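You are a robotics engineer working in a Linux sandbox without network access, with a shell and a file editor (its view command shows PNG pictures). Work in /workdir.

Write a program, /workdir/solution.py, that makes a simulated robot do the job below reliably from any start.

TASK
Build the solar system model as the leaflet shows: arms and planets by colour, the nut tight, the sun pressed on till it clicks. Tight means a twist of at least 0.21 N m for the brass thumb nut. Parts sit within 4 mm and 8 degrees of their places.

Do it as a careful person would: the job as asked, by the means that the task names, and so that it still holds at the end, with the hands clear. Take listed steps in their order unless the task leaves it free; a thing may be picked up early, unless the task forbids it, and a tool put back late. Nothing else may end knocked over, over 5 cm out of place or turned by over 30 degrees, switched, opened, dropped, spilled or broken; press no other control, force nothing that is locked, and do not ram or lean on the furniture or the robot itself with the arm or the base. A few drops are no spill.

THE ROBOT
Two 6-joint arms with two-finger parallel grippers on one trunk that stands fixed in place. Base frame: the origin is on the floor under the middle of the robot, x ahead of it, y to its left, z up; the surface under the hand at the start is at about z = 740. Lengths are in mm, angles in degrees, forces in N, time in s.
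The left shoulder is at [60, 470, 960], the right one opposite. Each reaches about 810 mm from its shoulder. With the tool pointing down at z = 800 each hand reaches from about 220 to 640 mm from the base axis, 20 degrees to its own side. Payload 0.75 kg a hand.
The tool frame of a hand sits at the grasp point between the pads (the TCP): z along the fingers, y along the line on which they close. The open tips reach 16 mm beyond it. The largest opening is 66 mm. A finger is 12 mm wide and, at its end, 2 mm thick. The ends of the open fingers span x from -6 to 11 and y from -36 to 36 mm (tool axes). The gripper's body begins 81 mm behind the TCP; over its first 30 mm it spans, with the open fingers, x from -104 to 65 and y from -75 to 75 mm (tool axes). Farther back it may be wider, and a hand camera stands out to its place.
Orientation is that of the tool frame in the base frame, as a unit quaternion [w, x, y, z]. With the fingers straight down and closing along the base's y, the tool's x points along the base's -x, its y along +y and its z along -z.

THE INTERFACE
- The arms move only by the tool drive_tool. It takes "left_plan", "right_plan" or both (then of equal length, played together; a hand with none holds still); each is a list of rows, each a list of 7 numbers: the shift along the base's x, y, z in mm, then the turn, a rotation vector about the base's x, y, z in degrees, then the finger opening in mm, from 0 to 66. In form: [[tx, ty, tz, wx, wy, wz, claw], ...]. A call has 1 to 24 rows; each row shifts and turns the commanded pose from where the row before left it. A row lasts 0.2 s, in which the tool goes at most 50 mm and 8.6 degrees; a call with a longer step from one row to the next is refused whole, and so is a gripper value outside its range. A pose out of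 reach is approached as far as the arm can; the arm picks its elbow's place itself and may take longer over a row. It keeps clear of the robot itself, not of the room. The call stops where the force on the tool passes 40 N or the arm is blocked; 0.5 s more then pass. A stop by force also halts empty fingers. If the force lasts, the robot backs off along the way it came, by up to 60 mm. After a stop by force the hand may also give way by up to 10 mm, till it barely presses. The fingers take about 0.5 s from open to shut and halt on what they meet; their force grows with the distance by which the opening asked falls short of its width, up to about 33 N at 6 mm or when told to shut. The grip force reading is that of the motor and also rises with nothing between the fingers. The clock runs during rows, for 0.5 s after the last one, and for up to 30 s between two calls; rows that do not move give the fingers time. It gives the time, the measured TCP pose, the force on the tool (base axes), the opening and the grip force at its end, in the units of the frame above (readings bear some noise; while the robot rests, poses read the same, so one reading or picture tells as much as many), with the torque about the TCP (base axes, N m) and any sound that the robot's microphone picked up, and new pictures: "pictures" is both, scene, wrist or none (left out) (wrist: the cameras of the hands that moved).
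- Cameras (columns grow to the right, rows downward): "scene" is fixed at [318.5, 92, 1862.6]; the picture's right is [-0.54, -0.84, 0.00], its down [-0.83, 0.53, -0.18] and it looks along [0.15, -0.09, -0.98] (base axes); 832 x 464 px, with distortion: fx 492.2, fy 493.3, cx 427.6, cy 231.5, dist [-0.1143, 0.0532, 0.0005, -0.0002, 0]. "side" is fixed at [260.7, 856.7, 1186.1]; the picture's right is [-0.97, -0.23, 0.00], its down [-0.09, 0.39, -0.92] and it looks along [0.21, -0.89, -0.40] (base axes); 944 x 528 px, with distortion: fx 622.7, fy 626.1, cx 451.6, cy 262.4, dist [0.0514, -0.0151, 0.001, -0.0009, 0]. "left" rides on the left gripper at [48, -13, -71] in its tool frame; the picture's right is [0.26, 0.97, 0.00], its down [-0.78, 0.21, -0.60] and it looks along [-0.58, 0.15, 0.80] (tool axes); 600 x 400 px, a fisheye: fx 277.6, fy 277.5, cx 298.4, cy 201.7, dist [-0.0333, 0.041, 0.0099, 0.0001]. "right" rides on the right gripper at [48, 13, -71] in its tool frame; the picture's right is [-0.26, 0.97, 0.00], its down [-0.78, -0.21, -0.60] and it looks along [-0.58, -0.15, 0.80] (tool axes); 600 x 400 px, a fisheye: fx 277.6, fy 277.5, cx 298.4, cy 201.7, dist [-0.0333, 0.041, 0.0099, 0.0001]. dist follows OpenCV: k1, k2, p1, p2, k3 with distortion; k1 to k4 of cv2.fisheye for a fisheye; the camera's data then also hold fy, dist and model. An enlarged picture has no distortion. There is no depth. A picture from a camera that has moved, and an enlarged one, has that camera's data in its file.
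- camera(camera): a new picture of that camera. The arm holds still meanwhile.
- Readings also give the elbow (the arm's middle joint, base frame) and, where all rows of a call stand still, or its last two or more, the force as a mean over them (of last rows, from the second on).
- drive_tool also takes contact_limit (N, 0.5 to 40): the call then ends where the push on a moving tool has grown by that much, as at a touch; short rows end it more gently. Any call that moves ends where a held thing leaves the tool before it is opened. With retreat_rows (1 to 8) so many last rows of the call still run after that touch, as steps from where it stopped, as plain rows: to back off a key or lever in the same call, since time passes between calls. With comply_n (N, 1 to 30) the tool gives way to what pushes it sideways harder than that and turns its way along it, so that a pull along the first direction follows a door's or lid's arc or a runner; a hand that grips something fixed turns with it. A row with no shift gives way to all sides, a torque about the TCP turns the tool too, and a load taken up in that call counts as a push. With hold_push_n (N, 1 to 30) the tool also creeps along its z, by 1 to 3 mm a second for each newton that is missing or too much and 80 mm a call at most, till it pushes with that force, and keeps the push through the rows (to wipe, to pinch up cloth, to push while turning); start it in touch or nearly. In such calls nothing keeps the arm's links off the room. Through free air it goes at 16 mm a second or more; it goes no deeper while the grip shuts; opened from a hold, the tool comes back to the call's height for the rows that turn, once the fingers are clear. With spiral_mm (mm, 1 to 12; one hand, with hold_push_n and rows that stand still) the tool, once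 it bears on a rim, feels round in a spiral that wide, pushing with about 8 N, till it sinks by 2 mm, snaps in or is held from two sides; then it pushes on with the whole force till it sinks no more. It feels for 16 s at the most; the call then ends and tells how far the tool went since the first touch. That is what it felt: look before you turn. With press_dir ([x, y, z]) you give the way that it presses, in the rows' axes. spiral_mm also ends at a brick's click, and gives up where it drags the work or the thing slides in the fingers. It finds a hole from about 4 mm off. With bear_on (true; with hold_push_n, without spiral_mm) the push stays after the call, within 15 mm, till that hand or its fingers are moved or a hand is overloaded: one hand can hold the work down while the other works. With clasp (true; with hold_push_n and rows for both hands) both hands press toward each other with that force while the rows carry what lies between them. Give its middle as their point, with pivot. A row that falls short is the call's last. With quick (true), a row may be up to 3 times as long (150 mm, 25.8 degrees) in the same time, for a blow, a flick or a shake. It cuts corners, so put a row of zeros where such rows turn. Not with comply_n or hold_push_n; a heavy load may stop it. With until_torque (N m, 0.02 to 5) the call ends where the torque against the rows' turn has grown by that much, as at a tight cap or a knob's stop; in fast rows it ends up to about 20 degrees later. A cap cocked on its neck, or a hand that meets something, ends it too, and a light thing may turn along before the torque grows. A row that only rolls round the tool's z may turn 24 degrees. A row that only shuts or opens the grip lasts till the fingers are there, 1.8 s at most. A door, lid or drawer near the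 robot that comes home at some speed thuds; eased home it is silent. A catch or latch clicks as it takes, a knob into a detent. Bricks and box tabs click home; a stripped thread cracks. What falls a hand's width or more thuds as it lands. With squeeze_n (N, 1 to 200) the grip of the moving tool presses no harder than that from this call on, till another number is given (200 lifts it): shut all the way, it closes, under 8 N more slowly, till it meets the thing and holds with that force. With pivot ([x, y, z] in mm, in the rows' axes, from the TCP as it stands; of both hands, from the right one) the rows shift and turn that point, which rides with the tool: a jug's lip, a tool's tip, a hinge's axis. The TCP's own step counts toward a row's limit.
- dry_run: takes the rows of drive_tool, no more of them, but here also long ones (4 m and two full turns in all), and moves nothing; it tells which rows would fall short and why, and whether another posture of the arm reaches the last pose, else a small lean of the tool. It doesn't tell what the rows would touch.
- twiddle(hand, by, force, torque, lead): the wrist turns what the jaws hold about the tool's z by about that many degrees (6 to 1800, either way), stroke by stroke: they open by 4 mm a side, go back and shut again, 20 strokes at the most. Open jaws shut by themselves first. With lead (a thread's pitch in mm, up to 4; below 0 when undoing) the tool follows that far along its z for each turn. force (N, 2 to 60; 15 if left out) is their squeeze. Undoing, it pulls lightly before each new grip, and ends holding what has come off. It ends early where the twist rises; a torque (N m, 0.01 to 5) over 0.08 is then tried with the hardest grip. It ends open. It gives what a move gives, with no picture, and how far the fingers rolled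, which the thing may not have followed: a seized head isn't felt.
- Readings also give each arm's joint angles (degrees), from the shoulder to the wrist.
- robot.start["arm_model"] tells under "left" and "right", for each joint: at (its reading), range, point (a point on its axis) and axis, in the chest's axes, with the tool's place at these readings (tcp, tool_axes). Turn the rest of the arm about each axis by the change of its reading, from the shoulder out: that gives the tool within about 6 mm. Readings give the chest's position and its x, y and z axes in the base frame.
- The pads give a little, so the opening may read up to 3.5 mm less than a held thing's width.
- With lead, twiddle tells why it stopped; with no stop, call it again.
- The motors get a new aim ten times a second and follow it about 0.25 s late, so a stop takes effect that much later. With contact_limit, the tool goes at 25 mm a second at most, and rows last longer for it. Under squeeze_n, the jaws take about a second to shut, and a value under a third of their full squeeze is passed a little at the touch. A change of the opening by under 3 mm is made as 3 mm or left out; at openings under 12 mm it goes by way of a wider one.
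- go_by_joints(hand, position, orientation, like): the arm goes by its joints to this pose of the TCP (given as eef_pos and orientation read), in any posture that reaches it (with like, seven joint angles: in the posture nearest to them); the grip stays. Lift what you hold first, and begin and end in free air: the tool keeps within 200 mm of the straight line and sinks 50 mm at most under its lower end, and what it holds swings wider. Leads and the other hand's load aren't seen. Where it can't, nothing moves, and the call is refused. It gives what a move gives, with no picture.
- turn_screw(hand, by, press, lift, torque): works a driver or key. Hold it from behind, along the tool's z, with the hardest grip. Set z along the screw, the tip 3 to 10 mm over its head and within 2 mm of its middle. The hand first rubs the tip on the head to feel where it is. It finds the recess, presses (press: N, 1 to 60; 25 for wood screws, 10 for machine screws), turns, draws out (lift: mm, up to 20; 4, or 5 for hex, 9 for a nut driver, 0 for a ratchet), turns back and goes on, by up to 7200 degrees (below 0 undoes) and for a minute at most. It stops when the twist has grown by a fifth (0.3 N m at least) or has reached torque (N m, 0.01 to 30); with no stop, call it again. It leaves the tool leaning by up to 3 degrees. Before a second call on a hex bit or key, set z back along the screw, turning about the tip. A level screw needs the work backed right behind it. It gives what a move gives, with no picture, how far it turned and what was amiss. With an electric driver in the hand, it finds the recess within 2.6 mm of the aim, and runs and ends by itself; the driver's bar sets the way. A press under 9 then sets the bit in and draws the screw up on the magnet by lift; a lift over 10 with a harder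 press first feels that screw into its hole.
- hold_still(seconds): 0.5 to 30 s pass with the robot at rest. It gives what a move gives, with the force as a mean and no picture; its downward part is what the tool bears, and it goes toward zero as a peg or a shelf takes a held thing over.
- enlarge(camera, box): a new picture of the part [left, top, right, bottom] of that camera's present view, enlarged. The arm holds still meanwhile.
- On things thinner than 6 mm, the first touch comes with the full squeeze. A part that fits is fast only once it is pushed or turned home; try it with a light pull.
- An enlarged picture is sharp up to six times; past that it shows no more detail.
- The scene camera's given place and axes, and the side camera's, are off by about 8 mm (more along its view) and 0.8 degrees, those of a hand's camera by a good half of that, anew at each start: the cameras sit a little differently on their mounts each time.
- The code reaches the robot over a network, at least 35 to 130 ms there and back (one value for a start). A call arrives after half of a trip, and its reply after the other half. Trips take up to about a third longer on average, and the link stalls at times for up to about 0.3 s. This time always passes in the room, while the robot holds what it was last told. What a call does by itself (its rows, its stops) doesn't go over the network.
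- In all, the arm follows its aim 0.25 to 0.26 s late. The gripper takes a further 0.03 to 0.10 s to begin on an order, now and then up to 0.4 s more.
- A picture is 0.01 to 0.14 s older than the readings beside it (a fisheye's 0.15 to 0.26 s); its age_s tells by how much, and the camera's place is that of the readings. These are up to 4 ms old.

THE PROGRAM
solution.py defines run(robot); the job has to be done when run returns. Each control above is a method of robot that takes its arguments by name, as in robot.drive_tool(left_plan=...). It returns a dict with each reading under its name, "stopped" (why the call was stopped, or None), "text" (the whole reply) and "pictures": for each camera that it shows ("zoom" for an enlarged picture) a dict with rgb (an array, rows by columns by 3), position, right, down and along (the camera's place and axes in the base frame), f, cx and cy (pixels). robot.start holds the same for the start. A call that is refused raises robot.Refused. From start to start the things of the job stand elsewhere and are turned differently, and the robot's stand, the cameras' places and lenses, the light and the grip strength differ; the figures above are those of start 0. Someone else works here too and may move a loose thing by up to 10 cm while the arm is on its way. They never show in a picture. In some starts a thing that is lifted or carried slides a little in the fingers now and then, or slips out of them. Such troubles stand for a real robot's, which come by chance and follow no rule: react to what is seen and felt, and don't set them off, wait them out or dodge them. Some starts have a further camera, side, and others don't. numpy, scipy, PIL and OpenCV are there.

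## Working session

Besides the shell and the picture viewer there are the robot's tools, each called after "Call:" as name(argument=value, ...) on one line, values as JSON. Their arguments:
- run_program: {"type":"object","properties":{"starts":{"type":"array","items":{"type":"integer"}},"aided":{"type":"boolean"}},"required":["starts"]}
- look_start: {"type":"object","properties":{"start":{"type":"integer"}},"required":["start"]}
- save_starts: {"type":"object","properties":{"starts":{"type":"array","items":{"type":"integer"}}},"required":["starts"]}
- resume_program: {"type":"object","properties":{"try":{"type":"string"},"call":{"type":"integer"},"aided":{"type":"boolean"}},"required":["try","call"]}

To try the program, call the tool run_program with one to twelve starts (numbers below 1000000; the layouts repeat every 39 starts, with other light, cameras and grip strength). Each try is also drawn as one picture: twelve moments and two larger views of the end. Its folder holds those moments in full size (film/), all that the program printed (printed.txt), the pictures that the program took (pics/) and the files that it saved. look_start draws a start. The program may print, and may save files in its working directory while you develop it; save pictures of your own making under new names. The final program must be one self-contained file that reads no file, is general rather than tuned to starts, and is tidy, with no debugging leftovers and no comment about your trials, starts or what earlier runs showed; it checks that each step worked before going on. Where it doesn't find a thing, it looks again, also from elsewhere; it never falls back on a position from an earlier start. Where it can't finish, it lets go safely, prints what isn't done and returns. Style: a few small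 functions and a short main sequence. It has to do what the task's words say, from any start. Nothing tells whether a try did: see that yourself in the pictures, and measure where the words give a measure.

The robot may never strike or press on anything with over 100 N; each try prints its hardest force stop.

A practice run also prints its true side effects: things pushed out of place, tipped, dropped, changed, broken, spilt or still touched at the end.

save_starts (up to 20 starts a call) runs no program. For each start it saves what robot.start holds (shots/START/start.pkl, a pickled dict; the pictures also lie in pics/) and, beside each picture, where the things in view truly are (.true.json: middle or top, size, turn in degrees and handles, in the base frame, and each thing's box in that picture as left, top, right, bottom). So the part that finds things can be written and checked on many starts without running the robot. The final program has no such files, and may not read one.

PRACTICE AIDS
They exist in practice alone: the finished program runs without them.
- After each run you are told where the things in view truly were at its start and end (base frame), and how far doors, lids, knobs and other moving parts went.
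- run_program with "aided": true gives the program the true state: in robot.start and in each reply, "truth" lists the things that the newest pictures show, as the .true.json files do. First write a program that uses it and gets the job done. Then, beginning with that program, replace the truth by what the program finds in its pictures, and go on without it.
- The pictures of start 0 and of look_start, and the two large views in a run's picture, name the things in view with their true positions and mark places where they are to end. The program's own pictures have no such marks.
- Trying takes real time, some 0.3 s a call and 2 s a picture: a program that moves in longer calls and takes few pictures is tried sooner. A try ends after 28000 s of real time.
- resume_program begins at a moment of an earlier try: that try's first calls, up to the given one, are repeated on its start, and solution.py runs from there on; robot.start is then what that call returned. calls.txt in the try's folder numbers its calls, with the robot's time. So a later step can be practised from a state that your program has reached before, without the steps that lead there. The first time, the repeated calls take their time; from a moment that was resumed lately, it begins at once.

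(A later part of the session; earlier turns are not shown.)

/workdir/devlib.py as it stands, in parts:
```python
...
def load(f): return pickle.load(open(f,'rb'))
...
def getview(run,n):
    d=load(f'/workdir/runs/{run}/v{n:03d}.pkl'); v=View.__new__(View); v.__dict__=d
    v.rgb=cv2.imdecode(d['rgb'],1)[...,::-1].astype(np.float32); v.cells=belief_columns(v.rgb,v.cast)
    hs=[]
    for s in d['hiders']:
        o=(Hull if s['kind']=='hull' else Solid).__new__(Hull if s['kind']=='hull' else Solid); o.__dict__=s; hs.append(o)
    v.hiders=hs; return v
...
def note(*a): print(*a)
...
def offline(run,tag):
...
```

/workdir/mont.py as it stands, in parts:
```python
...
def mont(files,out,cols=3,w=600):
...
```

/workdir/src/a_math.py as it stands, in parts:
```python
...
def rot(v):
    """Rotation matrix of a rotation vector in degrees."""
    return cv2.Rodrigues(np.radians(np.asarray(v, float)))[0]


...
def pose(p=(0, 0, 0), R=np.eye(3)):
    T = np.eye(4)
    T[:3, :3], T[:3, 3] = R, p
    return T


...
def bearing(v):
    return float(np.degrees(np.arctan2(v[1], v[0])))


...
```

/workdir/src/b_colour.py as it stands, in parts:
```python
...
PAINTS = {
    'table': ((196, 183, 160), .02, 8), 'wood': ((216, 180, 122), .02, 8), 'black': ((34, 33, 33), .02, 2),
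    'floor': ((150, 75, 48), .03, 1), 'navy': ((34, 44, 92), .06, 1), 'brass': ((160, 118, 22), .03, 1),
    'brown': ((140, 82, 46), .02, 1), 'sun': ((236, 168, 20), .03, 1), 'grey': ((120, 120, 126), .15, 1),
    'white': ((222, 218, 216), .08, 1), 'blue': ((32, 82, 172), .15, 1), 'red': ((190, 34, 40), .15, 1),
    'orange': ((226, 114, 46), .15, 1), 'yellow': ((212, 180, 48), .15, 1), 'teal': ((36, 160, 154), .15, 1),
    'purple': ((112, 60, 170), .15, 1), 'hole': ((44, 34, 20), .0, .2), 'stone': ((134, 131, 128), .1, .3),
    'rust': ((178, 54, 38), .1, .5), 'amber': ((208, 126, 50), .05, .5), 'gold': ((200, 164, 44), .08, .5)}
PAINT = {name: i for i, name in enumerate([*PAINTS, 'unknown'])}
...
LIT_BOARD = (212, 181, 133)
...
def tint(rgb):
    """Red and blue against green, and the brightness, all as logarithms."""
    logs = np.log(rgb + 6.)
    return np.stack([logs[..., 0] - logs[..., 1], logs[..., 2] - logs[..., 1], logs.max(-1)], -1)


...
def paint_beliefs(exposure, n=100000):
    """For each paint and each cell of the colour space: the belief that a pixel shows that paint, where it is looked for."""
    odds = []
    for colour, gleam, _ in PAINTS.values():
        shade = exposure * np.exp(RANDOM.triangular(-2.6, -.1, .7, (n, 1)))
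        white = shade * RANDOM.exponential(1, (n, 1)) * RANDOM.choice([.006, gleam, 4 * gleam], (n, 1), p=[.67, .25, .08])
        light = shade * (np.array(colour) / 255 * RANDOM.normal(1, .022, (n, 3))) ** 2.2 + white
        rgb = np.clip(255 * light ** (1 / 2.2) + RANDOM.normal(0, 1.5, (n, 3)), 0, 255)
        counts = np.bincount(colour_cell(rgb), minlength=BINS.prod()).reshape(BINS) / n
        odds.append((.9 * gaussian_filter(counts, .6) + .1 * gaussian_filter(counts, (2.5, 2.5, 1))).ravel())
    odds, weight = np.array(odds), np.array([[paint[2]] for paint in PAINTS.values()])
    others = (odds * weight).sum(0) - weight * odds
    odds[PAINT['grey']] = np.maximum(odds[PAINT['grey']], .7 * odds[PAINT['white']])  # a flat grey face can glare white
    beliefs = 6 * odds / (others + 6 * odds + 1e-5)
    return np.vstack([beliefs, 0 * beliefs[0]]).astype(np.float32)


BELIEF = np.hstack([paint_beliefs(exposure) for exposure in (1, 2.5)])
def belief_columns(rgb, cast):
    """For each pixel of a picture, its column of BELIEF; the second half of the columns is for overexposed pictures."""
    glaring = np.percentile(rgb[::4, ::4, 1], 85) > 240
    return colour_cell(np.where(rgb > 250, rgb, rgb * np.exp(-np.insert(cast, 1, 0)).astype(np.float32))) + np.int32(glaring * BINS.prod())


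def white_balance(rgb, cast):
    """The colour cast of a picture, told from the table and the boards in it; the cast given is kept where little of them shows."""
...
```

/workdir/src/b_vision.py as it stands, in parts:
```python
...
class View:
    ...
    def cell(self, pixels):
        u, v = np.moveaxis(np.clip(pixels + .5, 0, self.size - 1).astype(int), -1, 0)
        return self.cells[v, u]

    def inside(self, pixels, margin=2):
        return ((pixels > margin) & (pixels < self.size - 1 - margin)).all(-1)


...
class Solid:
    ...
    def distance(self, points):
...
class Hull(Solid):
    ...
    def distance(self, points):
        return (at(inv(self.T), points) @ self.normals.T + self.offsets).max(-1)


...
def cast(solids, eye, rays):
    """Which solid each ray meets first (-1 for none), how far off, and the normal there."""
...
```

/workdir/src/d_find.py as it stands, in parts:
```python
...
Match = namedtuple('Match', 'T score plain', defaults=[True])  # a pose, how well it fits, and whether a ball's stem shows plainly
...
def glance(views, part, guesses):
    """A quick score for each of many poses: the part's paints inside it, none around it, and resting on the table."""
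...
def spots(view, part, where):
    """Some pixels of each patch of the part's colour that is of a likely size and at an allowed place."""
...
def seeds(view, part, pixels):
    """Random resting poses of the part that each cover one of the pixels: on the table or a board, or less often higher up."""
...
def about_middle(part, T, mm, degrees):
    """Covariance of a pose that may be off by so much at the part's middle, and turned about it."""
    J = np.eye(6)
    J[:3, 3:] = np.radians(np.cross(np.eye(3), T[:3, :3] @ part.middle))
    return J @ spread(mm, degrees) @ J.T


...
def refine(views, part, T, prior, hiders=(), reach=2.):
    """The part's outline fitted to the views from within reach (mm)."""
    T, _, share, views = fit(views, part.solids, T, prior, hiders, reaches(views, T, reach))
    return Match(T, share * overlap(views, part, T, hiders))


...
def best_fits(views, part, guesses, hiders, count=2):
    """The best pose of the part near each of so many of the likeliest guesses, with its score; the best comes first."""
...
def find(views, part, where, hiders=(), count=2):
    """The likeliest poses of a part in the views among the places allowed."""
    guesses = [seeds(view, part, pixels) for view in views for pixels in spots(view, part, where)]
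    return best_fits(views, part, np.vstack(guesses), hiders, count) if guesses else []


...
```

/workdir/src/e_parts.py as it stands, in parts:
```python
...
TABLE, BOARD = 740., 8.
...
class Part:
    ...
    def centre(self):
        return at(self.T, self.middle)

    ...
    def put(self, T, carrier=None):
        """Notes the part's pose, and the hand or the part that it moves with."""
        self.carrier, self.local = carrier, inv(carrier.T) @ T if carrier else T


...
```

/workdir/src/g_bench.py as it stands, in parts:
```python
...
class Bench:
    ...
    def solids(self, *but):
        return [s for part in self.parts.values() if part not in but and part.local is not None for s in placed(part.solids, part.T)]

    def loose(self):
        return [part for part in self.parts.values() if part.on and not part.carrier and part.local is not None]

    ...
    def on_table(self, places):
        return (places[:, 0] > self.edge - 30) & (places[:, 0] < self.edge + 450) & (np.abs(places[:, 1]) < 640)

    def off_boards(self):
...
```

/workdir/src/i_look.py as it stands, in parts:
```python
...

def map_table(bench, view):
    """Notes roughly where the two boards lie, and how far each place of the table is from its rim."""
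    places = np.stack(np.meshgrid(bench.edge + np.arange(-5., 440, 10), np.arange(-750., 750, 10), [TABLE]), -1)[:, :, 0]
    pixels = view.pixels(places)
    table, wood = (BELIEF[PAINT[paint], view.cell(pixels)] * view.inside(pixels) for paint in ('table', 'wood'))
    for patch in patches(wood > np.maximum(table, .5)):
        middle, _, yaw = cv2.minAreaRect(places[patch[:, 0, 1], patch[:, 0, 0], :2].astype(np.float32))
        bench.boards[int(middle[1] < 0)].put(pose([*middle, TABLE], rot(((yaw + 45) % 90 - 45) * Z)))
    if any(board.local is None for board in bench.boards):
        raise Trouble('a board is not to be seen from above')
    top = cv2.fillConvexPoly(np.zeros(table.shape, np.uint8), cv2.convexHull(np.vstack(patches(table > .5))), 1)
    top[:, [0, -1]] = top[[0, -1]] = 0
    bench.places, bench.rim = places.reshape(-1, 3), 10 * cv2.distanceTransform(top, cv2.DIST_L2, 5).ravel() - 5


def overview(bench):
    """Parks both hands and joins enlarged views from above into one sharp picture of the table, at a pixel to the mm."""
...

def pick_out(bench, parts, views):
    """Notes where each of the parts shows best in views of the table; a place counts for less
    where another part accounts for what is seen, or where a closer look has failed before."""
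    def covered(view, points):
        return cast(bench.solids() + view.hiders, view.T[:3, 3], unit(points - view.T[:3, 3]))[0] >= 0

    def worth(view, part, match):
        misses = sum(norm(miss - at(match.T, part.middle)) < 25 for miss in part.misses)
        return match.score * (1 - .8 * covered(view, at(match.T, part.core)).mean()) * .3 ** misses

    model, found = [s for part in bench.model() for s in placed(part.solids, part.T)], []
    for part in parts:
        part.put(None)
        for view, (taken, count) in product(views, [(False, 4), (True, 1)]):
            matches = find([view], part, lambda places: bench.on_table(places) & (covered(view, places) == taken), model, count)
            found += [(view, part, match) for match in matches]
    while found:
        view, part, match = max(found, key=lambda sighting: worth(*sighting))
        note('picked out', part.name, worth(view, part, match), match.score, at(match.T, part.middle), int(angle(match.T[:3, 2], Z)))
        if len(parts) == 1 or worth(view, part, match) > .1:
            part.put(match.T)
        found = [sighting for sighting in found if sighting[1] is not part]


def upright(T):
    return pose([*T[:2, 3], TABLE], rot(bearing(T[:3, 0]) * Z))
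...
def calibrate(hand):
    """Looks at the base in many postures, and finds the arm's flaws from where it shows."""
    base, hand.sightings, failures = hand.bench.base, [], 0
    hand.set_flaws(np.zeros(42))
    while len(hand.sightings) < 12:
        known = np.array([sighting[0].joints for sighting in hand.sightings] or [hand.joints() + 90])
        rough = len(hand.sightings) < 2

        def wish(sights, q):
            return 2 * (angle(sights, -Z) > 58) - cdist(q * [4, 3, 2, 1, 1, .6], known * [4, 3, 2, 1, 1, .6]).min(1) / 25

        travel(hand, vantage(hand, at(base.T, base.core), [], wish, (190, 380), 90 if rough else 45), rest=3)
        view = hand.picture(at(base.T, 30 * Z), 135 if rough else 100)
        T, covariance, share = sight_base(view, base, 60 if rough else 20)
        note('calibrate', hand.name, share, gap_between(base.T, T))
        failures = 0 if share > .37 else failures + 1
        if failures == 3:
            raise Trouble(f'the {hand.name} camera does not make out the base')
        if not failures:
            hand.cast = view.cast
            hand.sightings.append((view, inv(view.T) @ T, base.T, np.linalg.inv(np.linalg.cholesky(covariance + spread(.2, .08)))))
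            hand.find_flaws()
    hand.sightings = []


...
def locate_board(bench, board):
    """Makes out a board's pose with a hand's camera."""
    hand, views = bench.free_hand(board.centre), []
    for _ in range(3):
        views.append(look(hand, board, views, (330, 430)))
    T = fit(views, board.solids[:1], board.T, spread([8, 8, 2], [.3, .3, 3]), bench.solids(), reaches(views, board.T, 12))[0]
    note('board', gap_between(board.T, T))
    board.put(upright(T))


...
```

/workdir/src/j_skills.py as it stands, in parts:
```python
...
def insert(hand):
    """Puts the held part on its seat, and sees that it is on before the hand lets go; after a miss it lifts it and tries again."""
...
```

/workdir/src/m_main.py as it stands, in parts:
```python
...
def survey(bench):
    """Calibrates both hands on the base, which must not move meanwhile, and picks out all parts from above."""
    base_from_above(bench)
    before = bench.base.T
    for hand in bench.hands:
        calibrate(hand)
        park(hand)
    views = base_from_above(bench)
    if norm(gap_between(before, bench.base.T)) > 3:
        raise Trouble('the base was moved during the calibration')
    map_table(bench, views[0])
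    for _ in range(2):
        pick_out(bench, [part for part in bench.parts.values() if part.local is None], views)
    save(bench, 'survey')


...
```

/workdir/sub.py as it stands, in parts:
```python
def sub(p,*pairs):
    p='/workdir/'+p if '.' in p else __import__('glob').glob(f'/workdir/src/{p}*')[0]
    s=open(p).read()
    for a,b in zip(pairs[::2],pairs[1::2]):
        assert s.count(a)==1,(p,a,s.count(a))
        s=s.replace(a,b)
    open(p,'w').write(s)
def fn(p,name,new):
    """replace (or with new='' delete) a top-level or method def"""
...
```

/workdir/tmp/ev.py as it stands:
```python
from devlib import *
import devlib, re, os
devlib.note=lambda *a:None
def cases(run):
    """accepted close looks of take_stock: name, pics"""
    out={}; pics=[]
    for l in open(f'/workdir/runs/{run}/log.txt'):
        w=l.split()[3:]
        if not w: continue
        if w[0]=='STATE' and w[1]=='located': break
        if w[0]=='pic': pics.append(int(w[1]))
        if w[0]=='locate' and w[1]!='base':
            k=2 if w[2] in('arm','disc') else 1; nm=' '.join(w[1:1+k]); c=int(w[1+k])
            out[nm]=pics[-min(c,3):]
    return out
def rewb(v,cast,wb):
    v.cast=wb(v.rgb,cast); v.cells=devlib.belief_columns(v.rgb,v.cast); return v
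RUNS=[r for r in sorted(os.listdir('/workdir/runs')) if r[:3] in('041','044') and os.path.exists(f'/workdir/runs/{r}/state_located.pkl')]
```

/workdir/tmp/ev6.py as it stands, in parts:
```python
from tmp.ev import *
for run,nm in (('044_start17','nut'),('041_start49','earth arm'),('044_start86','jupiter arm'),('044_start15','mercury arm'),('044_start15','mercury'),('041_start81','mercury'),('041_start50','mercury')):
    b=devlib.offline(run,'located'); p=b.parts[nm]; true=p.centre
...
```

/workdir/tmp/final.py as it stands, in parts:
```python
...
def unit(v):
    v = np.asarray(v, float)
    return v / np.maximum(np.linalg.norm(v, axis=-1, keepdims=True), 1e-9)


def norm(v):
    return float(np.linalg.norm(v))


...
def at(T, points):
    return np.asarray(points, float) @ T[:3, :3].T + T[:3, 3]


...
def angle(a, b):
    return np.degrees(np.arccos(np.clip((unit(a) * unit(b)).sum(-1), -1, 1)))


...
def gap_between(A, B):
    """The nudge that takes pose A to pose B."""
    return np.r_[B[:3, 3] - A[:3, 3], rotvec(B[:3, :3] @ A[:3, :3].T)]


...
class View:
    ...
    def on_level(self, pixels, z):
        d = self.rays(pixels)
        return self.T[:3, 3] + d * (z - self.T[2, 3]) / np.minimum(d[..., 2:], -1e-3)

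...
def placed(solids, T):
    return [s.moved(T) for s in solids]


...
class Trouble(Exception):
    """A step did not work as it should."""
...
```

```bash
cd /workdir; cp -r src src_bak_0820; grep -n "cast\b" src/*.py | grep -v "cast(" | cut -c1-170; grep -n "patches\|on_table" src/*.py | cut -c1-140; grep -n -B2 -A14 "^class Solid" src/a_math.py src/b_vision.py | head -50; sed -n 1,18p src/g_bench.py
```

```text
src/b_colour.py:53:def belief_columns(rgb, cast):
src/b_colour.py:56:    return colour_cell(np.where(rgb > 250, rgb, rgb * np.exp(-np.insert(cast, 1, 0)).astype(np.float32))) + np.int32(glaring * BINS.prod())
src/b_colour.py:59:def white_balance(rgb, cast):
src/b_colour.py:60:    """The colour cast of a picture, told from the table and the boards in it; the cast given is kept where little of them shows."""
src/b_colour.py:63:    found = cast
src/b_colour.py:66:        found = (near @ t + 300 * cast) / (near.sum() + 300)
src/b_vision.py:7:    def __init__(self, picture, cast=np.zeros(2)):
src/b_vision.py:9:        self.cast = white_balance(self.rgb, cast)
src/b_vision.py:10:        self.cells = belief_columns(self.rgb, self.cast)
src/f_hand.py:48:        self.opening, self.held, self.cast, self.sightings, self.failures = OPEN, None, np.zeros(2), [], []
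src/f_hand.py:221:        view = View(self.bench.call('enlarge', camera=self.name, box=frame.ravel().tolist())['pictures']['zoom'], self.cast)
src/i_look.py:141:            hand.cast = view.cast
src/g_bench.py:65:    def on_table(self, places):
src/i_look.py:11:def patches(mask):
src/i_look.py:12:    """The outlines of the large patches of a mask, the largest last."""
src/i_look.py:22:    for patch in patches(wood > np.maximum(table, .5)):
src/i_look.py:27:    top = cv2.fillConvexPoly(np.zeros(table.shape, np.uint8), cv2.convexHull(np.vstack(patches(table > .5))), 1)
src/i_look.py:76:            matches = find([view], part, lambda places: bench.on_table(places) & (covered(view, places) == taken), model, c
src/b_vision.py-69-
src/b_vision.py-70-# ---------------------------------------------------------------- solids
src/b_vision.py:71:class Solid:
src/b_vision.py-72-    """A box, an upright cylinder or a ball, with its half sizes, in the frame T of a part."""
src/b_vision.py-73-
src/b_vision.py-74-    def __init__(self, kind, T, half, colour):
src/b_vision.py-75-        self.kind, self.T, self.half, self.colour = kind, T, np.array(half, float), colour
src/b_vision.py-76-
src/b_vision.py-77-    def moved(self, T):
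src/b_vision.py-78-        solid = copy.copy(self)
src/b_vision.py-79-        solid.T = T @ self.T
src/b_vision.py-80-        return solid
src/b_vision.py-81-
src/b_vision.py-82-    def hit(self, eye, rays):
src/b_vision.py-83-        """Distance to the first hit of each ray (inf for a miss), and the surface normal there."""
src/b_vision.py-84-        o, d, h = at(inv(self.T), eye), rays @ self.T[:3, :3], self.half
src/b_vision.py-85-        d = np.where(np.abs(d) < 1e-9, 1e-9, d)


# ---------------------------------------------------------------- the robot at its table
CLUTTER = TABLE + 75  # whatever lies loose on the table or the boards stays below this level
STAND = 178.  # the robot's stand reaches so far ahead


class Bench:
    """The robot with its two hands, and all that is known of the parts on the table."""

    def __init__(self, robot):
        self.robot, self.readings = robot, robot.start
        self.hands = [Hand(self, name) for name in SIDE]
        self.parts, self.boards = make_parts(), make_boards()
        self.base, self.site, self.edge, self.places, self.rim = self.parts['base'], None, 210., None, None
        self.snags, self.clicked = [], False

    def call(self, control, **arguments):
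```

```bash
cd /workdir; cat > tmp/e1.py <<'EOF'
from sub import *
fn('b_c','white_balance','''def white_balance(rgb):
    """The colour cast that best accounts for the table, and for the wood on it, in a picture that shows much of the table."""
    t = tint(rgb[::3, ::3].reshape(-1, 3))
    t, steps = t[(t[:, 2] > 4.3) & (t[:, 2] < 5.5), :2], np.linspace(-.25, .25, 101)
    table, wood = (np.histogram2d(*(t - tint(np.array(colour))[:2]).T, [steps, steps])[0] for colour in (PAINTS['table'][0], LIT_BOARD))
    casts = np.stack(np.meshgrid(steps[1:], steps[1:], indexing='ij'), -1) - .0025
    votes = gaussian_filter(table + wood / 2 + 1e-3, 4) * np.exp(-(casts ** 2).sum(-1) / .06)
    return casts.reshape(-1, 2)[votes.argmax()]
''')
sub('b_v',"cast=np.zeros(2)):","cast=None):","self.cast = white_balance(self.rgb, cast)","self.cast = white_balance(self.rgb) if cast is None else cast")
sub('f_',"OPEN, None, np.zeros(2), [], []","OPEN, None, None, [], []")
sub('i_',"            hand.cast = view.cast\n","",
"    base, hand.sightings, failures = hand.bench.base, [], 0\n","    base, hand.sightings, hand.cast, failures = hand.bench.base, [], None, 0\n",
"    hand.sightings = []\n","    hand.sightings, hand.cast = [], np.median([sighting[0].cast for sighting in hand.sightings], 0)\n",
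'"""Looks at the base in many postures, and finds the arm\'s flaws from where it shows."""','"""Looks at the base in many postures. Finds the arm\'s flaws from where it shows, and the camera\'s colour cast."""')
fn('i_','patches','''def cover(board, places, wood, allowed):
    """The greatest share of a board that lies on wood in a map of the table, and the board's pose there."""
    around, best = places - places[len(places) // 2, len(places[0]) // 2] + Z, (-1., None)
    for R in (rot(yaw * Z) for yaw in range(-44, 45, 2)):
        shape = board.solids[0].distance(around @ R) < 0
        shares = cv2.filter2D(wood, -1, shape / shape.sum(), borderType=cv2.BORDER_CONSTANT) * allowed
        if shares.max() > best[0]:
            best = shares.max(), pose(places.reshape(-1, 3)[shares.argmax()], R)
    return best
''')
fn('i_','map_table','''def map_table(bench, view):
    """Notes roughly where the two boards lie, and how far each place of the table is from its rim."""
    places = np.stack(np.meshgrid(bench.edge + np.arange(-5., 440, 10), np.arange(-750., 750, 10), [TABLE]), -1)[:, :, 0]
    pixels = view.pixels(places)
    table, wood = (BELIEF[PAINT[paint], view.cell(pixels)] * view.inside(pixels) for paint in ('table', 'wood'))
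    for board, side in zip(bench.boards, (1, -1)):
        share, T = cover(board, places, np.sqrt(wood), side * places[..., 1] > 60)
        note('board share', share, T[:3, 3], bearing(T[:3, 0]))
        if share < .15:
            raise Trouble('a board is not to be seen from above')
        board.put(T)
    outlines = cv2.findContours((table + wood > .5).view(np.uint8), cv2.RETR_EXTERNAL, cv2.CHAIN_APPROX_SIMPLE)[0]
    top = cv2.fillConvexPoly(np.zeros(table.shape, np.uint8), cv2.convexHull(max(outlines, key=cv2.contourArea)), 1)
    top[:, [0, -1]] = top[[0, -1]] = 0
    bench.places, bench.rim = places.reshape(-1, 3), 10 * cv2.distanceTransform(top, cv2.DIST_L2, 5).ravel() - 5
''')
fn('g_','on_table','''    def on_table(self, places):
        return cdist(places[:, :2], self.places[self.rim > 0, :2][::3]).min(1) < 50
''') if 0 else sub('g_',"        return (places[:, 0] > self.edge - 30) & (places[:, 0] < self.edge + 450) & (np.abs(places[:, 1]) < 640)\n","        return cKDTree(self.places[self.rim > 0, :2]).query(places[:, :2])[0] < 40\n")
EOF
PYTHONPATH=. python3 tmp/e1.py; head -22 src/a_math.py; sed -n 95,112p src/b_vision.py; cat sub.py
```

```text
import contextlib
import copy
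from collections import namedtuple
from itertools import product

import cv2
import numpy as np
from scipy.linalg import block_diag
from scipy.ndimage import gaussian_filter
from scipy.spatial import ConvexHull
from scipy.spatial.distance import cdist
from scipy.spatial.transform import Rotation

# ---------------------------------------------------------------- geometry
X, Y, Z = np.eye(3)


def unit(v):
    v = np.asarray(v, float)
    return v / np.maximum(np.linalg.norm(v, axis=-1, keepdims=True), 1e-9)


        normal = -np.sign(d) * np.eye(3)[face]
        if curved:
            radial = (o + d * t[:, None]) * (np.arange(3) < curved) / h[0]
            normal = np.where((face < curved)[:, None], radial, normal)
        return np.where((t < far.min(1)) & (t > 0), t, np.inf), normal @ self.T[:3, :3].T

    def distance(self, points):
        p = np.abs(at(inv(self.T), points))
        if self.kind == 'ball':
            return np.linalg.norm(p, axis=-1) - self.half[0]
        if self.kind == 'rod':
            p = np.stack([np.hypot(p[..., 0], p[..., 1]), p[..., 2]], -1)
        out = p - self.half[-p.shape[-1]:]
        return np.linalg.norm(np.maximum(out, 0), axis=-1) + np.minimum(out.max(-1), 0)

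    def edges(self, eye, step):
        """Points and tangents, about a step apart, on all lines that may show as edges from the eye."""
        o, h = at(inv(self.T), eye), self.half
def sub(p,*pairs):
    p='/workdir/'+p if '.' in p else __import__('glob').glob(f'/workdir/src/{p}*')[0]
    s=open(p).read()
    for a,b in zip(pairs[::2],pairs[1::2]):
        assert s.count(a)==1,(p,a,s.count(a))
        s=s.replace(a,b)
    open(p,'w').write(s)
def fn(p,name,new):
    """replace (or with new='' delete) a top-level or method def"""
    import re
    p='/workdir/'+p if '.' in p else __import__('glob').glob(f'/workdir/src/{p}*')[0]
    L=open(p).read().split('\n'); i=[k for k,l in enumerate(L) if re.match(r'\s*(def|class) '+name+r'\b',l)]
    assert len(i)==1,(p,name,i); i=i[0]; ind=len(L[i])-len(L[i].lstrip()); j=i+1
    while j<len(L) and (not L[j].strip() or len(L[j])-len(L[j].lstrip())>ind): j+=1
    if new:
        while not L[j-1].strip(): j-=1
    L[i:j]=new.strip('\n').split('\n') if new else []
    open(p,'w').write('\n'.join(L).rstrip('\n')+'\n')
```

```bash
cd /workdir; cat > tmp/e1.py <<'EOF'
from sub import *
sub('a_',"import ConvexHull","import ConvexHull, cKDTree")
sub('i_',"    outlines = cv2.findContours((table + wood > .5).view(np.uint8), cv2.RETR_EXTERNAL, cv2.CHAIN_APPROX_SIMPLE)[0]\n",
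"    top = cv2.morphologyEx((table + wood > .5).view(np.uint8), cv2.MORPH_OPEN, np.ones((3, 3), np.uint8))\n    outlines = cv2.findContours(top, cv2.RETR_EXTERNAL, cv2.CHAIN_APPROX_SIMPLE)[0]\n",
"cv2.fillConvexPoly(np.zeros(table.shape, np.uint8), cv2.convexHull(max","cv2.fillConvexPoly(0 * top, cv2.convexHull(max")
EOF
PYTHONPATH=. python3 tmp/e1.py; cat > tmp/a3.py <<'EOF'
import sys; sys.path.insert(0,'/workdir')
from devlib import *
import devlib,os
L=[]; devlib.note=lambda *a:L.append(a)
C=pickle.load(open('tmp/casts.pkl','rb'))
for r in C:
    tag='located' if os.path.exists(f'runs/{r}/state_located.pkl') else 'survey' if os.path.exists(f'runs/{r}/state_survey.pkl') else None
    b=offline(r,tag) if tag else offline('045_start53','survey'); old=[x.local for x in b.boards]; rim=b.rim
    ns=[int(l.split()[4]) for l in open(f'runs/{r}/log.txt') if ' pic ' in l and 'scene' in l]
    err={}
    for n in range(ns[1]+1):
        v=getview(r,n); err.setdefault(v.hand[0],[]).append(norm(white_balance(v.rgb)-C[r][v.hand]))
    v.cast=white_balance(v.rgb); v.cells=belief_columns(v.rgb,v.cast)
    if not tag: b.edge=v.T[0,3]+v.c[1]-470
    L.clear(); map_table(b,v)
    print(r[2:],' '.join(f'{h}{np.median(e):.2f}/{max(e):.2f}' for h,e in err.items()),'|',' '.join(f'{l[1]:.2f} {gap_between(o,x.local)[[0,1,5]].round()}' for l,o,x in zip(L,old,b.boards)),'| rim',np.abs(rim-b.rim).max().round())
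EOF
./py tmp/a3.py
```

```text
1_start43 s0.01/0.01 l0.00/0.01 r0.01/0.01 | 0.85 [ 2. -3.  0.] 0.84 [-0. -1. -1.] | rim 0.0
1_start44 s0.01/0.01 l0.01/0.01 r0.01/0.02 | 0.86 [-3.  1.  0.] 0.81 [ 2. -5.  2.] | rim 0.0
1_start45 s0.01/0.01 l0.01/0.01 r0.01/0.02 | 0.85 [ 0.  3. -0.] 0.82 [ 1.  4. -0.] | rim 0.0
1_start47 s0.01/0.01 l0.01/0.01 r0.00/0.01 | 0.82 [2. 1. 1.] 0.82 [-9. -9. -0.] | rim 0.0
1_start49 s0.01/0.01 l0.00/0.01 r0.00/0.01 | 0.83 [ 1. -0. -1.] 0.85 [-2. -3. -0.] | rim 0.0
1_start50 s0.01/0.01 l0.11/0.12 r0.01/0.03 | 0.80 [-1.  9.  1.] 0.84 [3. 0. 1.] | rim 10.0
1_start52 s0.01/0.01 l0.00/0.01 r0.01/0.01 | 0.83 [-4.  3.  1.] 0.85 [-0. -4. -1.] | rim 0.0
1_start75 s0.02/0.02 l0.01/0.02 r0.01/0.02 | 0.73 [ -3. -30.  -1.] 0.82 [-1.  1. -0.] | rim 0.0
1_start80 s0.00/0.01 l0.00/0.01 r0.01/0.02 | 0.68 [-33.  -5.   1.] 0.76 [-25.  10.   1.] | rim 0.0
1_start81 s0.00/0.00 l0.01/0.01 r0.00/0.01 | 0.85 [3. 1. 1.] 0.84 [4. 7. 0.] | rim 0.0
1_start85 s0.00/0.00 l0.01/0.01 r0.01/0.01 | 0.81 [27.  7. -3.] 0.84 [ 0. -8. -0.] | rim 0.0
4_start114 s0.00/0.00 l0.01/0.01 r0.01/0.01 | 0.85 [ -3. -11.  -0.] 0.85 [ 3. -5.  0.] | rim 10.0
4_start119 s0.00/0.00 l0.00/0.00 r0.01/0.01 | 0.80 [3. 1. 2.] 0.83 [ 7.  5. -1.] | rim 10.0
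4_start124 s0.01/0.01 l0.00/0.01 r0.01/0.02 | 0.83 [ 2. -3. -3.] 0.84 [ 1. -8.  1.] | rim 10.0
4_start14 s0.01/0.01 l0.01/0.01 r0.01/0.02 | 0.78 [-3.  6. -3.] 0.79 [0. 0. 2.] | rim 10.0
4_start15 s0.02/0.02 l0.00/0.01 r0.00/0.01 | 0.83 [ 0. -1. -0.] 0.84 [ -1. -11.  -0.] | rim 10.0
4_start17 s0.00/0.00 l0.01/0.01 r0.00/0.01 | 0.83 [ 6. -3. -2.] 0.83 [  2. -10.  -0.] | rim 0.0
4_start18 s0.00/0.00 l0.01/0.01 r0.01/0.01 | 0.81 [-2.  3.  1.] 0.78 [-1. -2. -2.] | rim 10.0
4_start19 s0.01/0.01 l0.00/0.01 r0.01/0.01 | 0.84 [-0.  1. -1.] 0.84 [-2. -2.  2.] | rim 10.0
4_start86 s0.01/0.01 l0.00/0.01 r0.00/0.01 | 0.80 [ 0. -3. -1.] 0.81 [-9. -5. -2.] | rim 10.0
4_start89 s0.00/0.00 l0.00/0.01 r0.00/0.01 | 0.84 [-3. -6.  2.] 0.84 [  1. -12.   2.] | rim 10.0
4_start91 s0.01/0.01 l0.01/0.01 r0.01/0.01 | 0.83 [-1.  5.  0.] 0.85 [-3. -3. -1.] | rim 10.0
5_start163 s0.02/0.02 l0.00/0.01 r0.00/0.01 | 0.46 [  39. -188.   -4.] 0.83 [  51. -170.    2.] | rim 130.0
5_start21 s0.01/0.01 l0.00/0.00 r0.01/0.01 | 0.85 [ 3.  1. -0.] 0.80 [ 3. -6. -0.] | rim 10.0
5_start22 s0.01/0.01 l0.00/0.01 r0.00/0.01 | 0.53 [-79.   3.  -1.] 0.83 [-1.  5. -0.] | rim 10.0
5_start23 s0.00/0.00 l0.01/0.01 r0.01/0.01 | 0.79 [ 3. -2. -0.] 0.80 [ 1. -8. -2.] | rim 10.0
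5_start24 s0.00/0.00 l0.01/0.01 r0.01/0.01 | 0.83 [-0. -1.  0.] 0.85 [ 2. -8.  2.] | rim 10.0
5_start25 s0.00/0.00 l0.00/0.01 r0.01/0.01 | 0.81 [-3. -5.  0.] 0.82 [ 3. -7. -2.] | rim 10.0
5_start26 s0.01/0.01 l0.00/0.01 r0.01/0.01 | 0.79 [ 2. -3.  0.] 0.83 [ 0.  2. -1.] | rim 10.0
5_start27 s0.00/0.00 l0.00/0.01 r0.01/0.01 | 0.83 [ 2. 10.  1.] 0.83 [-13.  -2.  -0.] | rim 10.0
5_start28 s0.01/0.01 l0.01/0.01 r0.01/0.01 | 0.81 [-5. -2.  0.] 0.84 [ -4. -11.  -0.] | rim 10.0
5_start53 s0.00/0.00 l0.00/0.01 r0.00/0.01 | 0.78 [-2.  2. -0.] 0.84 [0. 0. 2.] | rim 10.0
5_start57 s0.01/0.01 l0.01/0.01 r0.00/0.01 | 0.81 [-2. -4. -1.] 0.78 [ 6. -0. -1.] | rim 10.0
```

```bash
cd /workdir; cat > tmp/a4.py <<'EOF'
import sys; sys.path.insert(0,'/workdir')
from devlib import *
import devlib,os
devlib.note=lambda *a:None
ims=[]
for r in ['041_start75','041_start80','041_start85','045_start22','045_start163','045_start27']:
    tag='located' if os.path.exists(f'runs/{r}/state_located.pkl') else 'survey' if os.path.exists(f'runs/{r}/state_survey.pkl') else None
    b=offline(r,tag) if tag else offline('045_start53','survey'); old=[x.local for x in b.boards]
    ns=[int(l.split()[4]) for l in open(f'runs/{r}/log.txt') if ' pic ' in l and 'scene' in l]
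    v=getview(r,ns[1]); v.cast=white_balance(v.rgb); v.cells=belief_columns(v.rgb,v.cast)
    if not tag: b.edge=v.T[0,3]+v.c[1]-470
    map_table(b,v); im=v.rgb[...,::-1].astype(np.uint8).copy()
    for Ts,col in ((old,(0,0,255)),([x.local for x in b.boards],(0,200,0))):
        for T in Ts: cv2.polylines(im,[v.pixels(at(T,np.array([[165,130,8],[165,-130,8],[-165,-130,8],[-165,130,8.]]))).astype(np.int32)],True,col,2)
    ims.append(cv2.resize(im,(640,280)))
cv2.imwrite('tmp/m.png',np.vstack([np.hstack(ims[i:i+2]) for i in (0,2,4)]))
EOF
./py tmp/a4.py
```

```text
(no output)
```

View /workdir/tmp/m.png

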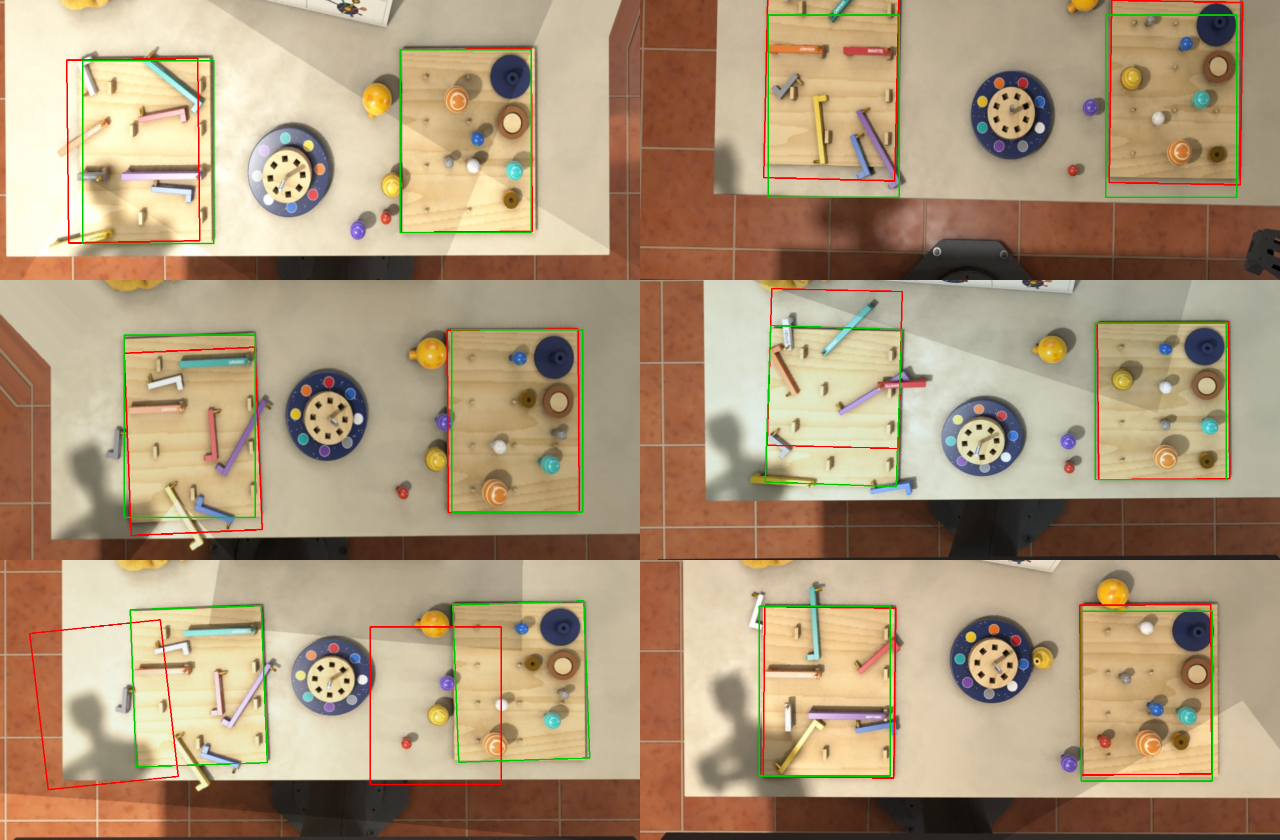

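```bash
cd /workdir; sed -i 's/reaches(views, board.T, 12)/reaches(views, board.T, 16)/' src/i_look.py; cat > tmp/a5.py <<'EOF'
import sys; sys.path.insert(0,'/workdir')
from devlib import *
import devlib
devlib.note=lambda *a:print(*a) if a[0]=='picked out' else None
C=pickle.load(open('tmp/casts.pkl','rb')); r='045_start53'
def gv(n):
    v=getview(r,n); v.cast=C[r][v.hand]; v.cells=belief_columns(v.rgb,v.cast); return v
b=offline(r,'survey'); map_table(b,gv(25))
for ns in ([25],[34],[37],[50],range(40,48),range(53,61)):
    pick_out(b,[b.parts['mercury']],[gv(n) for n in ns])
EOF
./py tmp/a5.py
```

```text
picked out mercury 0.07275749765165648 0.07275749765165648 [ 213.98 -353.25  795.6 ] 119
picked out mercury 0.06991725405794 0.06991725405794 [ 215.26 -360.76  766.68] 122
picked out mercury 0.07069872700513712 0.07069872700513712 [ 216.2  -364.52  765.6 ] 34
picked out mercury 0.0615632078498894 0.0615632078498894 [ 217.97 -361.98  745.92] 165
picked out mercury 0.2574363609724387 0.2574363609724387 [ 419.8  -247.43  774.47] 27
picked out mercury 0.27722472262995634 0.27722472262995634 [ 409.54 -234.28  751.34] 47
```

```bash
cd /workdir; cat > tmp/a6.py <<'EOF'
import sys; sys.path.insert(0,'/workdir')
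from devlib import *
import devlib,os,inspect
devlib.note=lambda *a:None
C=pickle.load(open('tmp/casts.pkl','rb'))
src=open('src/b_colour.py').read()
def variant(*pairs):
    s=src
    for a,b in zip(pairs[::2],pairs[1::2]):
        assert a in s,a; s=s.replace(a,b)
    exec(s,devlib.__dict__)
G="    beliefs = 6 * odds"
V={'now':(),
 'w.3':(G,"    odds[PAINT['stone']] = np.maximum(odds[PAINT['stone']], .3 * odds[PAINT['white']])\n"+G),
 'warm':("'stone': ((134, 131, 128), .1, .3)","'stone': ((140, 135, 128), .1, .3)"),
 'warm+w':("'stone': ((134, 131, 128), .1, .3)","'stone': ((140, 135, 128), .1, .3)",G,"    odds[PAINT['stone']] = np.maximum(odds[PAINT['stone']], .3 * odds[PAINT['white']])\n"+G),
 'bright':("'stone': ((134, 131, 128), .1, .3)","'stone': ((160, 155, 148), .1, .3)"),
}
data=[]
for r in C:
    if r=='041_start80': continue
    tag='located' if os.path.exists(f'runs/{r}/state_located.pkl') else 'survey' if os.path.exists(f'runs/{r}/state_survey.pkl') else None
    if not tag: continue
    b=offline(r,tag); ns=[int(l.split()[4]) for l in open(f'runs/{r}/log.txt') if ' pic ' in l and 'scene' in l]
    v=getview(r,ns[1]); P=b.parts['mercury'].centre if r!='045_start53' else v.on_level(np.array([890,260.]),767)
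    v.cast=white_balance(v.rgb); v.rgb=v.rgb.astype(np.uint8); v.cells=None; data.append((r,tag,v,P))
for k in sys.argv[1:]:
    variant(*V[k]); res=[]
    for r,tag,v0,P in data:
        v=copy.copy(v0); v.rgb=v.rgb.astype(np.float32); v.cells=devlib.belief_columns(v.rgb,v.cast); b=offline(r,tag); map_table(b,v); p=b.parts['mercury']; p.put(None)
        ms=find([v],p,lambda pl:b.on_table(pl)&(cast(b.solids()+v.hiders,v.T[:3,3],unit(pl-v.T[:3,3]))[0]<0),[],4)
        d=[norm(v.pixels(at(m.T,p.middle))-v.pixels(P)) for m in ms]
        res.append((max([m.score for m,x in zip(ms,d) if x<12],default=0),max([m.score for m,x in zip(ms,d) if x>=12],default=0)))
    res=np.array(res); print(k,'true',np.sort(res[:,0])[:8],np.median(res[:,0]).round(2),'false',np.sort(res[:,1])[-4:],'lost',[data[i][0][2:] for i in np.flatnonzero(res[:,0]<=res[:,1])],flush=True)
EOF
(./py tmp/a6.py now w.3 bright > tmp/o1.txt 2>&1 &); ./py tmp/a6.py warm warm+w; sleep 45; cat tmp/o1.txt
```

```text
warm true [0.   0.   0.   0.   0.13 0.17 0.19 0.19] 0.24 false [0.12 0.13 0.13 0.15] lost ['1_start44', '1_start50', '1_start81', '5_start53']
warm+w true [0.   0.   0.   0.   0.17 0.18 0.2  0.21] 0.24 false [0.14 0.15 0.16 0.18] lost ['1_start44', '1_start50', '1_start81', '5_start53']
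now true [0.   0.   0.   0.   0.   0.   0.1  0.13] 0.2 false [0.11 0.12 0.21 0.26] lost ['1_start44', '1_start45', '1_start50', '1_start81', '1_start85', '4_start17', '5_start53']
w.3 true [0.   0.   0.   0.   0.   0.1  0.12 0.17] 0.2 false [0.11 0.11 0.13 0.17] lost ['1_start44', '1_start45', '1_start50', '1_start81', '4_start119', '5_start53']
bright true [0.   0.   0.   0.19 0.19 0.2  0.2  0.22] 0.24 false [0.14 0.14 0.14 0.15] lost ['1_start44', '1_start50', '1_start81']
```

```bash
cd /workdir; cat > tmp/a7.py <<'EOF'
import sys; sys.path.insert(0,'/workdir'); sys.path.insert(0,'/workdir/tmp')
from ev import *
C=pickle.load(open('tmp/casts.pkl','rb')); C['041_start50']['left']=np.array([.04,-.03])
src=open('src/b_colour.py').read()
def variant(*pairs):
    s=src
    for a,b in zip(pairs[::2],pairs[1::2]):
        assert a in s,a; s=s.replace(a,b)
    exec(s,devlib.__dict__)
S="'stone': ((134, 131, 128), .1, .3)"
V={'now':(),'bright':(S,"'stone': ((160, 155, 148), .1, .3)"),'b2':(S,"'stone': ((156, 150, 141), .1, .3)"),'b3':(S,"'stone': ((150, 147, 143), .1, .3)")}
for k in sys.argv[1:]:
    variant(*V[k]); res={'mercury':[],'venus':[],'mercury arm':[]}
    for r in C:
        if not os.path.exists(f'runs/{r}/state_located.pkl'): continue
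        b=offline(r,'located'); cs=cases(r)
        for nm in res:
            p=b.parts[nm]; vs=[getview(r,n) for n in cs[nm]]
            for v in vs: v.cast=C[r][v.hand]; v.cells=devlib.belief_columns(v.rgb,v.cast)
            res[nm].append(refine(vs,p,p.T,about_middle(p,p.T,2,3),b.solids(p)).score)
    for nm,x in res.items(): print(k,nm,np.sort(x)[:6],np.median(x).round(2),flush=True)
EOF
(./py tmp/a7.py now b2 > tmp/o1.txt 2>&1 &); ./py tmp/a7.py bright b3; sleep 5; cat tmp/o1.txt; cat > tmp/a1.py <<'EOF'
import sys; sys.path.insert(0,'/workdir')
from devlib import *
ims=[]
for r in ['041_start44','041_start50','041_start81']:
    b=offline(r,'located'); ns=[int(l.split()[4]) for l in open(f'runs/{r}/log.txt') if ' pic ' in l and 'scene' in l]
    v=getview(r,ns[1]); x,y=v.pixels(b.parts['mercury'].centre).astype(int); sl=np.s_[max(y-70,0):y+70,x-70:x+70]
    ims+=[cv2.resize(v.rgb[sl][...,::-1].astype(np.uint8),(280,280))]
mont(ims,'tmp/m.png',3,280)
EOF
./py tmp/a1.py
```

```text
bright mercury [0.15 0.22 0.22 0.23 0.23 0.23] 0.25
bright venus [0.26 0.26 0.27 0.29 0.29 0.3 ] 0.32
bright mercury arm [0.33 0.37 0.41 0.42 0.44 0.45] 0.51
b3 mercury [0.18 0.18 0.2  0.2  0.21 0.21] 0.23
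b3 venus [0.26 0.26 0.27 0.29 0.3  0.3 ] 0.32
b3 mercury arm [0.33 0.36 0.4  0.42 0.44 0.45] 0.5
now mercury [0.15 0.16 0.19 0.2  0.2  0.2 ] 0.23
now venus [0.26 0.27 0.27 0.29 0.3  0.3 ] 0.33
now mercury arm [0.33 0.36 0.41 0.42 0.44 0.45] 0.5
b2 mercury [0.09 0.23 0.24 0.24 0.24 0.24] 0.26
b2 venus [0.26 0.26 0.27 0.29 0.3  0.3 ] 0.32
b2 mercury arm [0.33 0.37 0.41 0.42 0.44 0.45] 0.51
board share 0.8609359 [485. 350. 740.] 0.0
board share 0.8128044 [ 495. -290.  740.] 2.0
board share 0.797483 [496. 270. 740.] -2.0
board share 0.8339911 [ 486. -390.  740.] 0.0
board share 0.84833705 [505. 340. 740.] 8.0
board share 0.843744 [ 495. -280.  740.] 0.0
```

View /workdir/tmp/m.png

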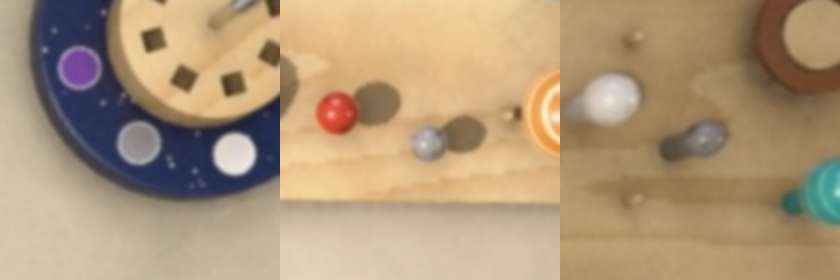

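```bash
cd /workdir; sed -i "s/'stone': ((134, 131, 128), .1, .3)/'stone': ((158, 153, 147), .1, .3)/" src/b_colour.py; cat > tmp/a1.py <<'EOF'
import sys; sys.path.insert(0,'/workdir')
from devlib import *
import devlib; devlib.note=lambda *a:None
for r in ['041_start50','041_start81']:
    b=offline(r,'located'); ns=[int(l.split()[4]) for l in open(f'runs/{r}/log.txt') if ' pic ' in l and 'scene' in l]
    v=getview(r,ns[1]); p=b.parts['mercury']; P=p.centre; p.put(None); v.cast=white_balance(v.rgb); v.cells=belief_columns(v.rgb,v.cast)
    print(P,b.on_table(P[None]),cast(b.solids()+v.hiders,v.T[:3,3],unit(P[None]-v.T[:3,3]))[0],len(b.solids()),[(n,q.centre.round()) for n,q in b.parts.items() if q.local is not None and norm(q.centre-P)<40])
    print([(m.score,at(m.T,p.middle)) for m in find([v],p,lambda pl:np.linalg.norm(pl-P,axis=1)<30)])
EOF
./py tmp/a1.py
```

```text
[ 347.88 -347.55  775.1 ] [ True] [-1] 68 []
[(np.float64(0.2246611703222849), array([ 346.41, -351.31,  754.45])), (np.float64(0.18796505055019108), array([ 346.86, -351.34,  770.12]))]
[ 473.8  -306.88  774.82] [ True] [-1] 68 []
[(np.float64(0.22196181786737992), array([ 474.9 , -308.6 ,  772.11])), (np.float64(0.22101446818404866), array([ 477.62, -317.98,  757.13]))]
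```

```bash
cd /workdir; cat > tmp/a1.py <<'EOF'
import sys; sys.path.insert(0,'/workdir')
from devlib import *
import devlib; devlib.note=lambda *a:None
for r in ['041_start50','041_start81']:
    b=offline(r,'located'); ns=[int(l.split()[4]) for l in open(f'runs/{r}/log.txt') if ' pic ' in l and 'scene' in l]
    v=getview(r,ns[1]); p=b.parts['mercury']; P=p.centre; p.put(None); v.cast=white_balance(v.rgb); v.cells=belief_columns(v.rgb,v.cast); map_table(b,v)
    where=lambda pl:b.on_table(pl)&(cast(b.solids()+v.hiders,v.T[:3,3],unit(pl-v.T[:3,3]))[0]<0)
    sp=spots(v,p,where); print(len(sp),[v.on_level(s.mean(0),760).round()[:2] for s in sp][:12])
    print([(round(m.score,2),round(glance([v],p,m.T[None])[0],2),at(m.T,p.middle).round()) for m in find([v],p,where,[],4)])
EOF
./py tmp/a1.py
```

```text
7 [array([676., 229.]), array([666., 288.]), array([390., 114.]), array([363., 106.]), array([ 347., -351.]), array([ 270., -595.]), array([240., -61.])]
[(np.float64(0.12), np.float64(0.55), array([ 263., -576.,  753.])), (np.float64(0.1), np.float64(0.52), array([ 244., -609.,  748.])), (np.float64(0.08), np.float64(0.64), array([ 250., -599.,  766.])), (np.float64(0.08), np.float64(0.55), array([ 247., -601.,  770.]))]
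8 [array([ 724., -553.]), array([ 479., -319.]), array([435., 474.]), array([377., 619.]), array([303., 617.]), array([262., 479.]), array([250., 602.]), array([246., 563.])]
[(np.float64(0.14), np.float64(0.62), array([302., 607., 761.])), (np.float64(0.11), np.float64(0.58), array([256., 466., 766.])), (np.float64(0.09), np.float64(0.5), array([270., 494., 763.])), (np.float64(0.07), np.float64(0.58), array([270., 493., 768.]))]
```

```bash
cd /workdir; cp src/i_look.py tmp/i_look_old.py; cat > tmp/e1.py <<'EOF'
from sub import *
fn('i_','pick_out','''def pick_out(bench, parts, views):
    """Notes where each of the parts shows best in views of the table; a place counts for less
    where another part accounts for what is seen, or where a closer look has failed before."""
    def worth(view, part, match):
        eye, misses = view.T[:3, 3], sum(norm(miss - at(match.T, part.middle)) < 30 for miss in part.misses)
        covered = cast(bench.solids() + view.hiders, eye, unit(at(match.T, part.core) - eye))[0] >= 0
        return match.score * (1 - .8 * covered.mean()) * .3 ** misses

    def promise(view, part, guesses):
        scores = glance([view], part, guesses)
        return worth(view, part, Match(guesses[scores.argmax()], scores.max()))

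    model, found = [s for part in bench.model() for s in placed(part.solids, part.T)], []
    for part in parts:
        part.put(None)
        for view in views:
            patches = sorted((seeds(view, part, pixels) for pixels in spots(view, part, bench.on_table)), key=lambda guesses: -promise(view, part, guesses))
            found += [(view, part, match) for i, guesses in enumerate(patches[:7]) for match in best_fits([view], part, guesses, model, 1 + (i < 2))]
    while found:
        view, part, match = max(found, key=lambda sighting: worth(*sighting))
        note('picked out', part.name, worth(view, part, match), match.score, at(match.T, part.middle), int(angle(match.T[:3, 2], Z)))
        if len(parts) == 1 or worth(view, part, match) > .1:
            part.put(match.T)
        found = [sighting for sighting in found if sighting[1] is not part]
''')
EOF
PYTHONPATH=. python3 tmp/e1.py; cat > tmp/a8.py <<'EOF'
import sys; sys.path.insert(0,'/workdir')
from devlib import *
import devlib,os
devlib.note=lambda *a:None
C=list(pickle.load(open('tmp/casts.pkl','rb')))
k=int(sys.argv[1])
for r in C[k::2]:
    if r=='041_start80' or not os.path.exists(f'runs/{r}/state_located.pkl') or r[:3]=='041' and r[-2:] not in('50','81','75'): continue
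    b=offline(r,'located'); ns=[int(l.split()[4]) for l in open(f'runs/{r}/log.txt') if ' pic ' in l and 'scene' in l]
    v=getview(r,ns[1]); v.cast=white_balance(v.rgb); v.cells=belief_columns(v.rgb,v.cast); map_table(b,v)
    ref={p:p.centre for p in b.loose()}; t=time.time()
    for p in ref: p.put(None)
    for _ in range(2): pick_out(b,[p for p in ref if p.local is None],[v])
    print(r[2:],int(time.time()-t),[(p.name,None if p.local is None else int(norm(v.pixels(p.centre)-v.pixels(c)))) for p,c in ref.items() if p.local is None or norm(v.pixels(p.centre)-v.pixels(c))>22],flush=True)
EOF
(./py tmp/a8.py 0 > tmp/o1.txt 2>&1 &); ./py tmp/a8.py 1; sleep 20; cat tmp/o1.txt
```

```text
1_start50 15 []
1_start75 16 [('jupiter arm', None), ('jupiter', 82), ('saturn arm', None)]
1_start81 13 []
4_start114 14 []
4_start124 13 []
4_start15 14 []
4_start18 14 []
4_start86 14 []
4_start91 13 []
5_start21 17 [('jupiter', 945)]
5_start23 17 []
5_start25 16 []
5_start27 16 [('jupiter arm', 937), ('neptune arm', 22)]
4_start119 14 []
4_start17 13 [('sun', 86)]
4_start19 13 [('venus', 71)]
4_start89 13 []
5_start22 15 []
5_start24 15 []
5_start26 15 [('jupiter arm', 115)]
5_start28 15 []
5_start57 15 []
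```

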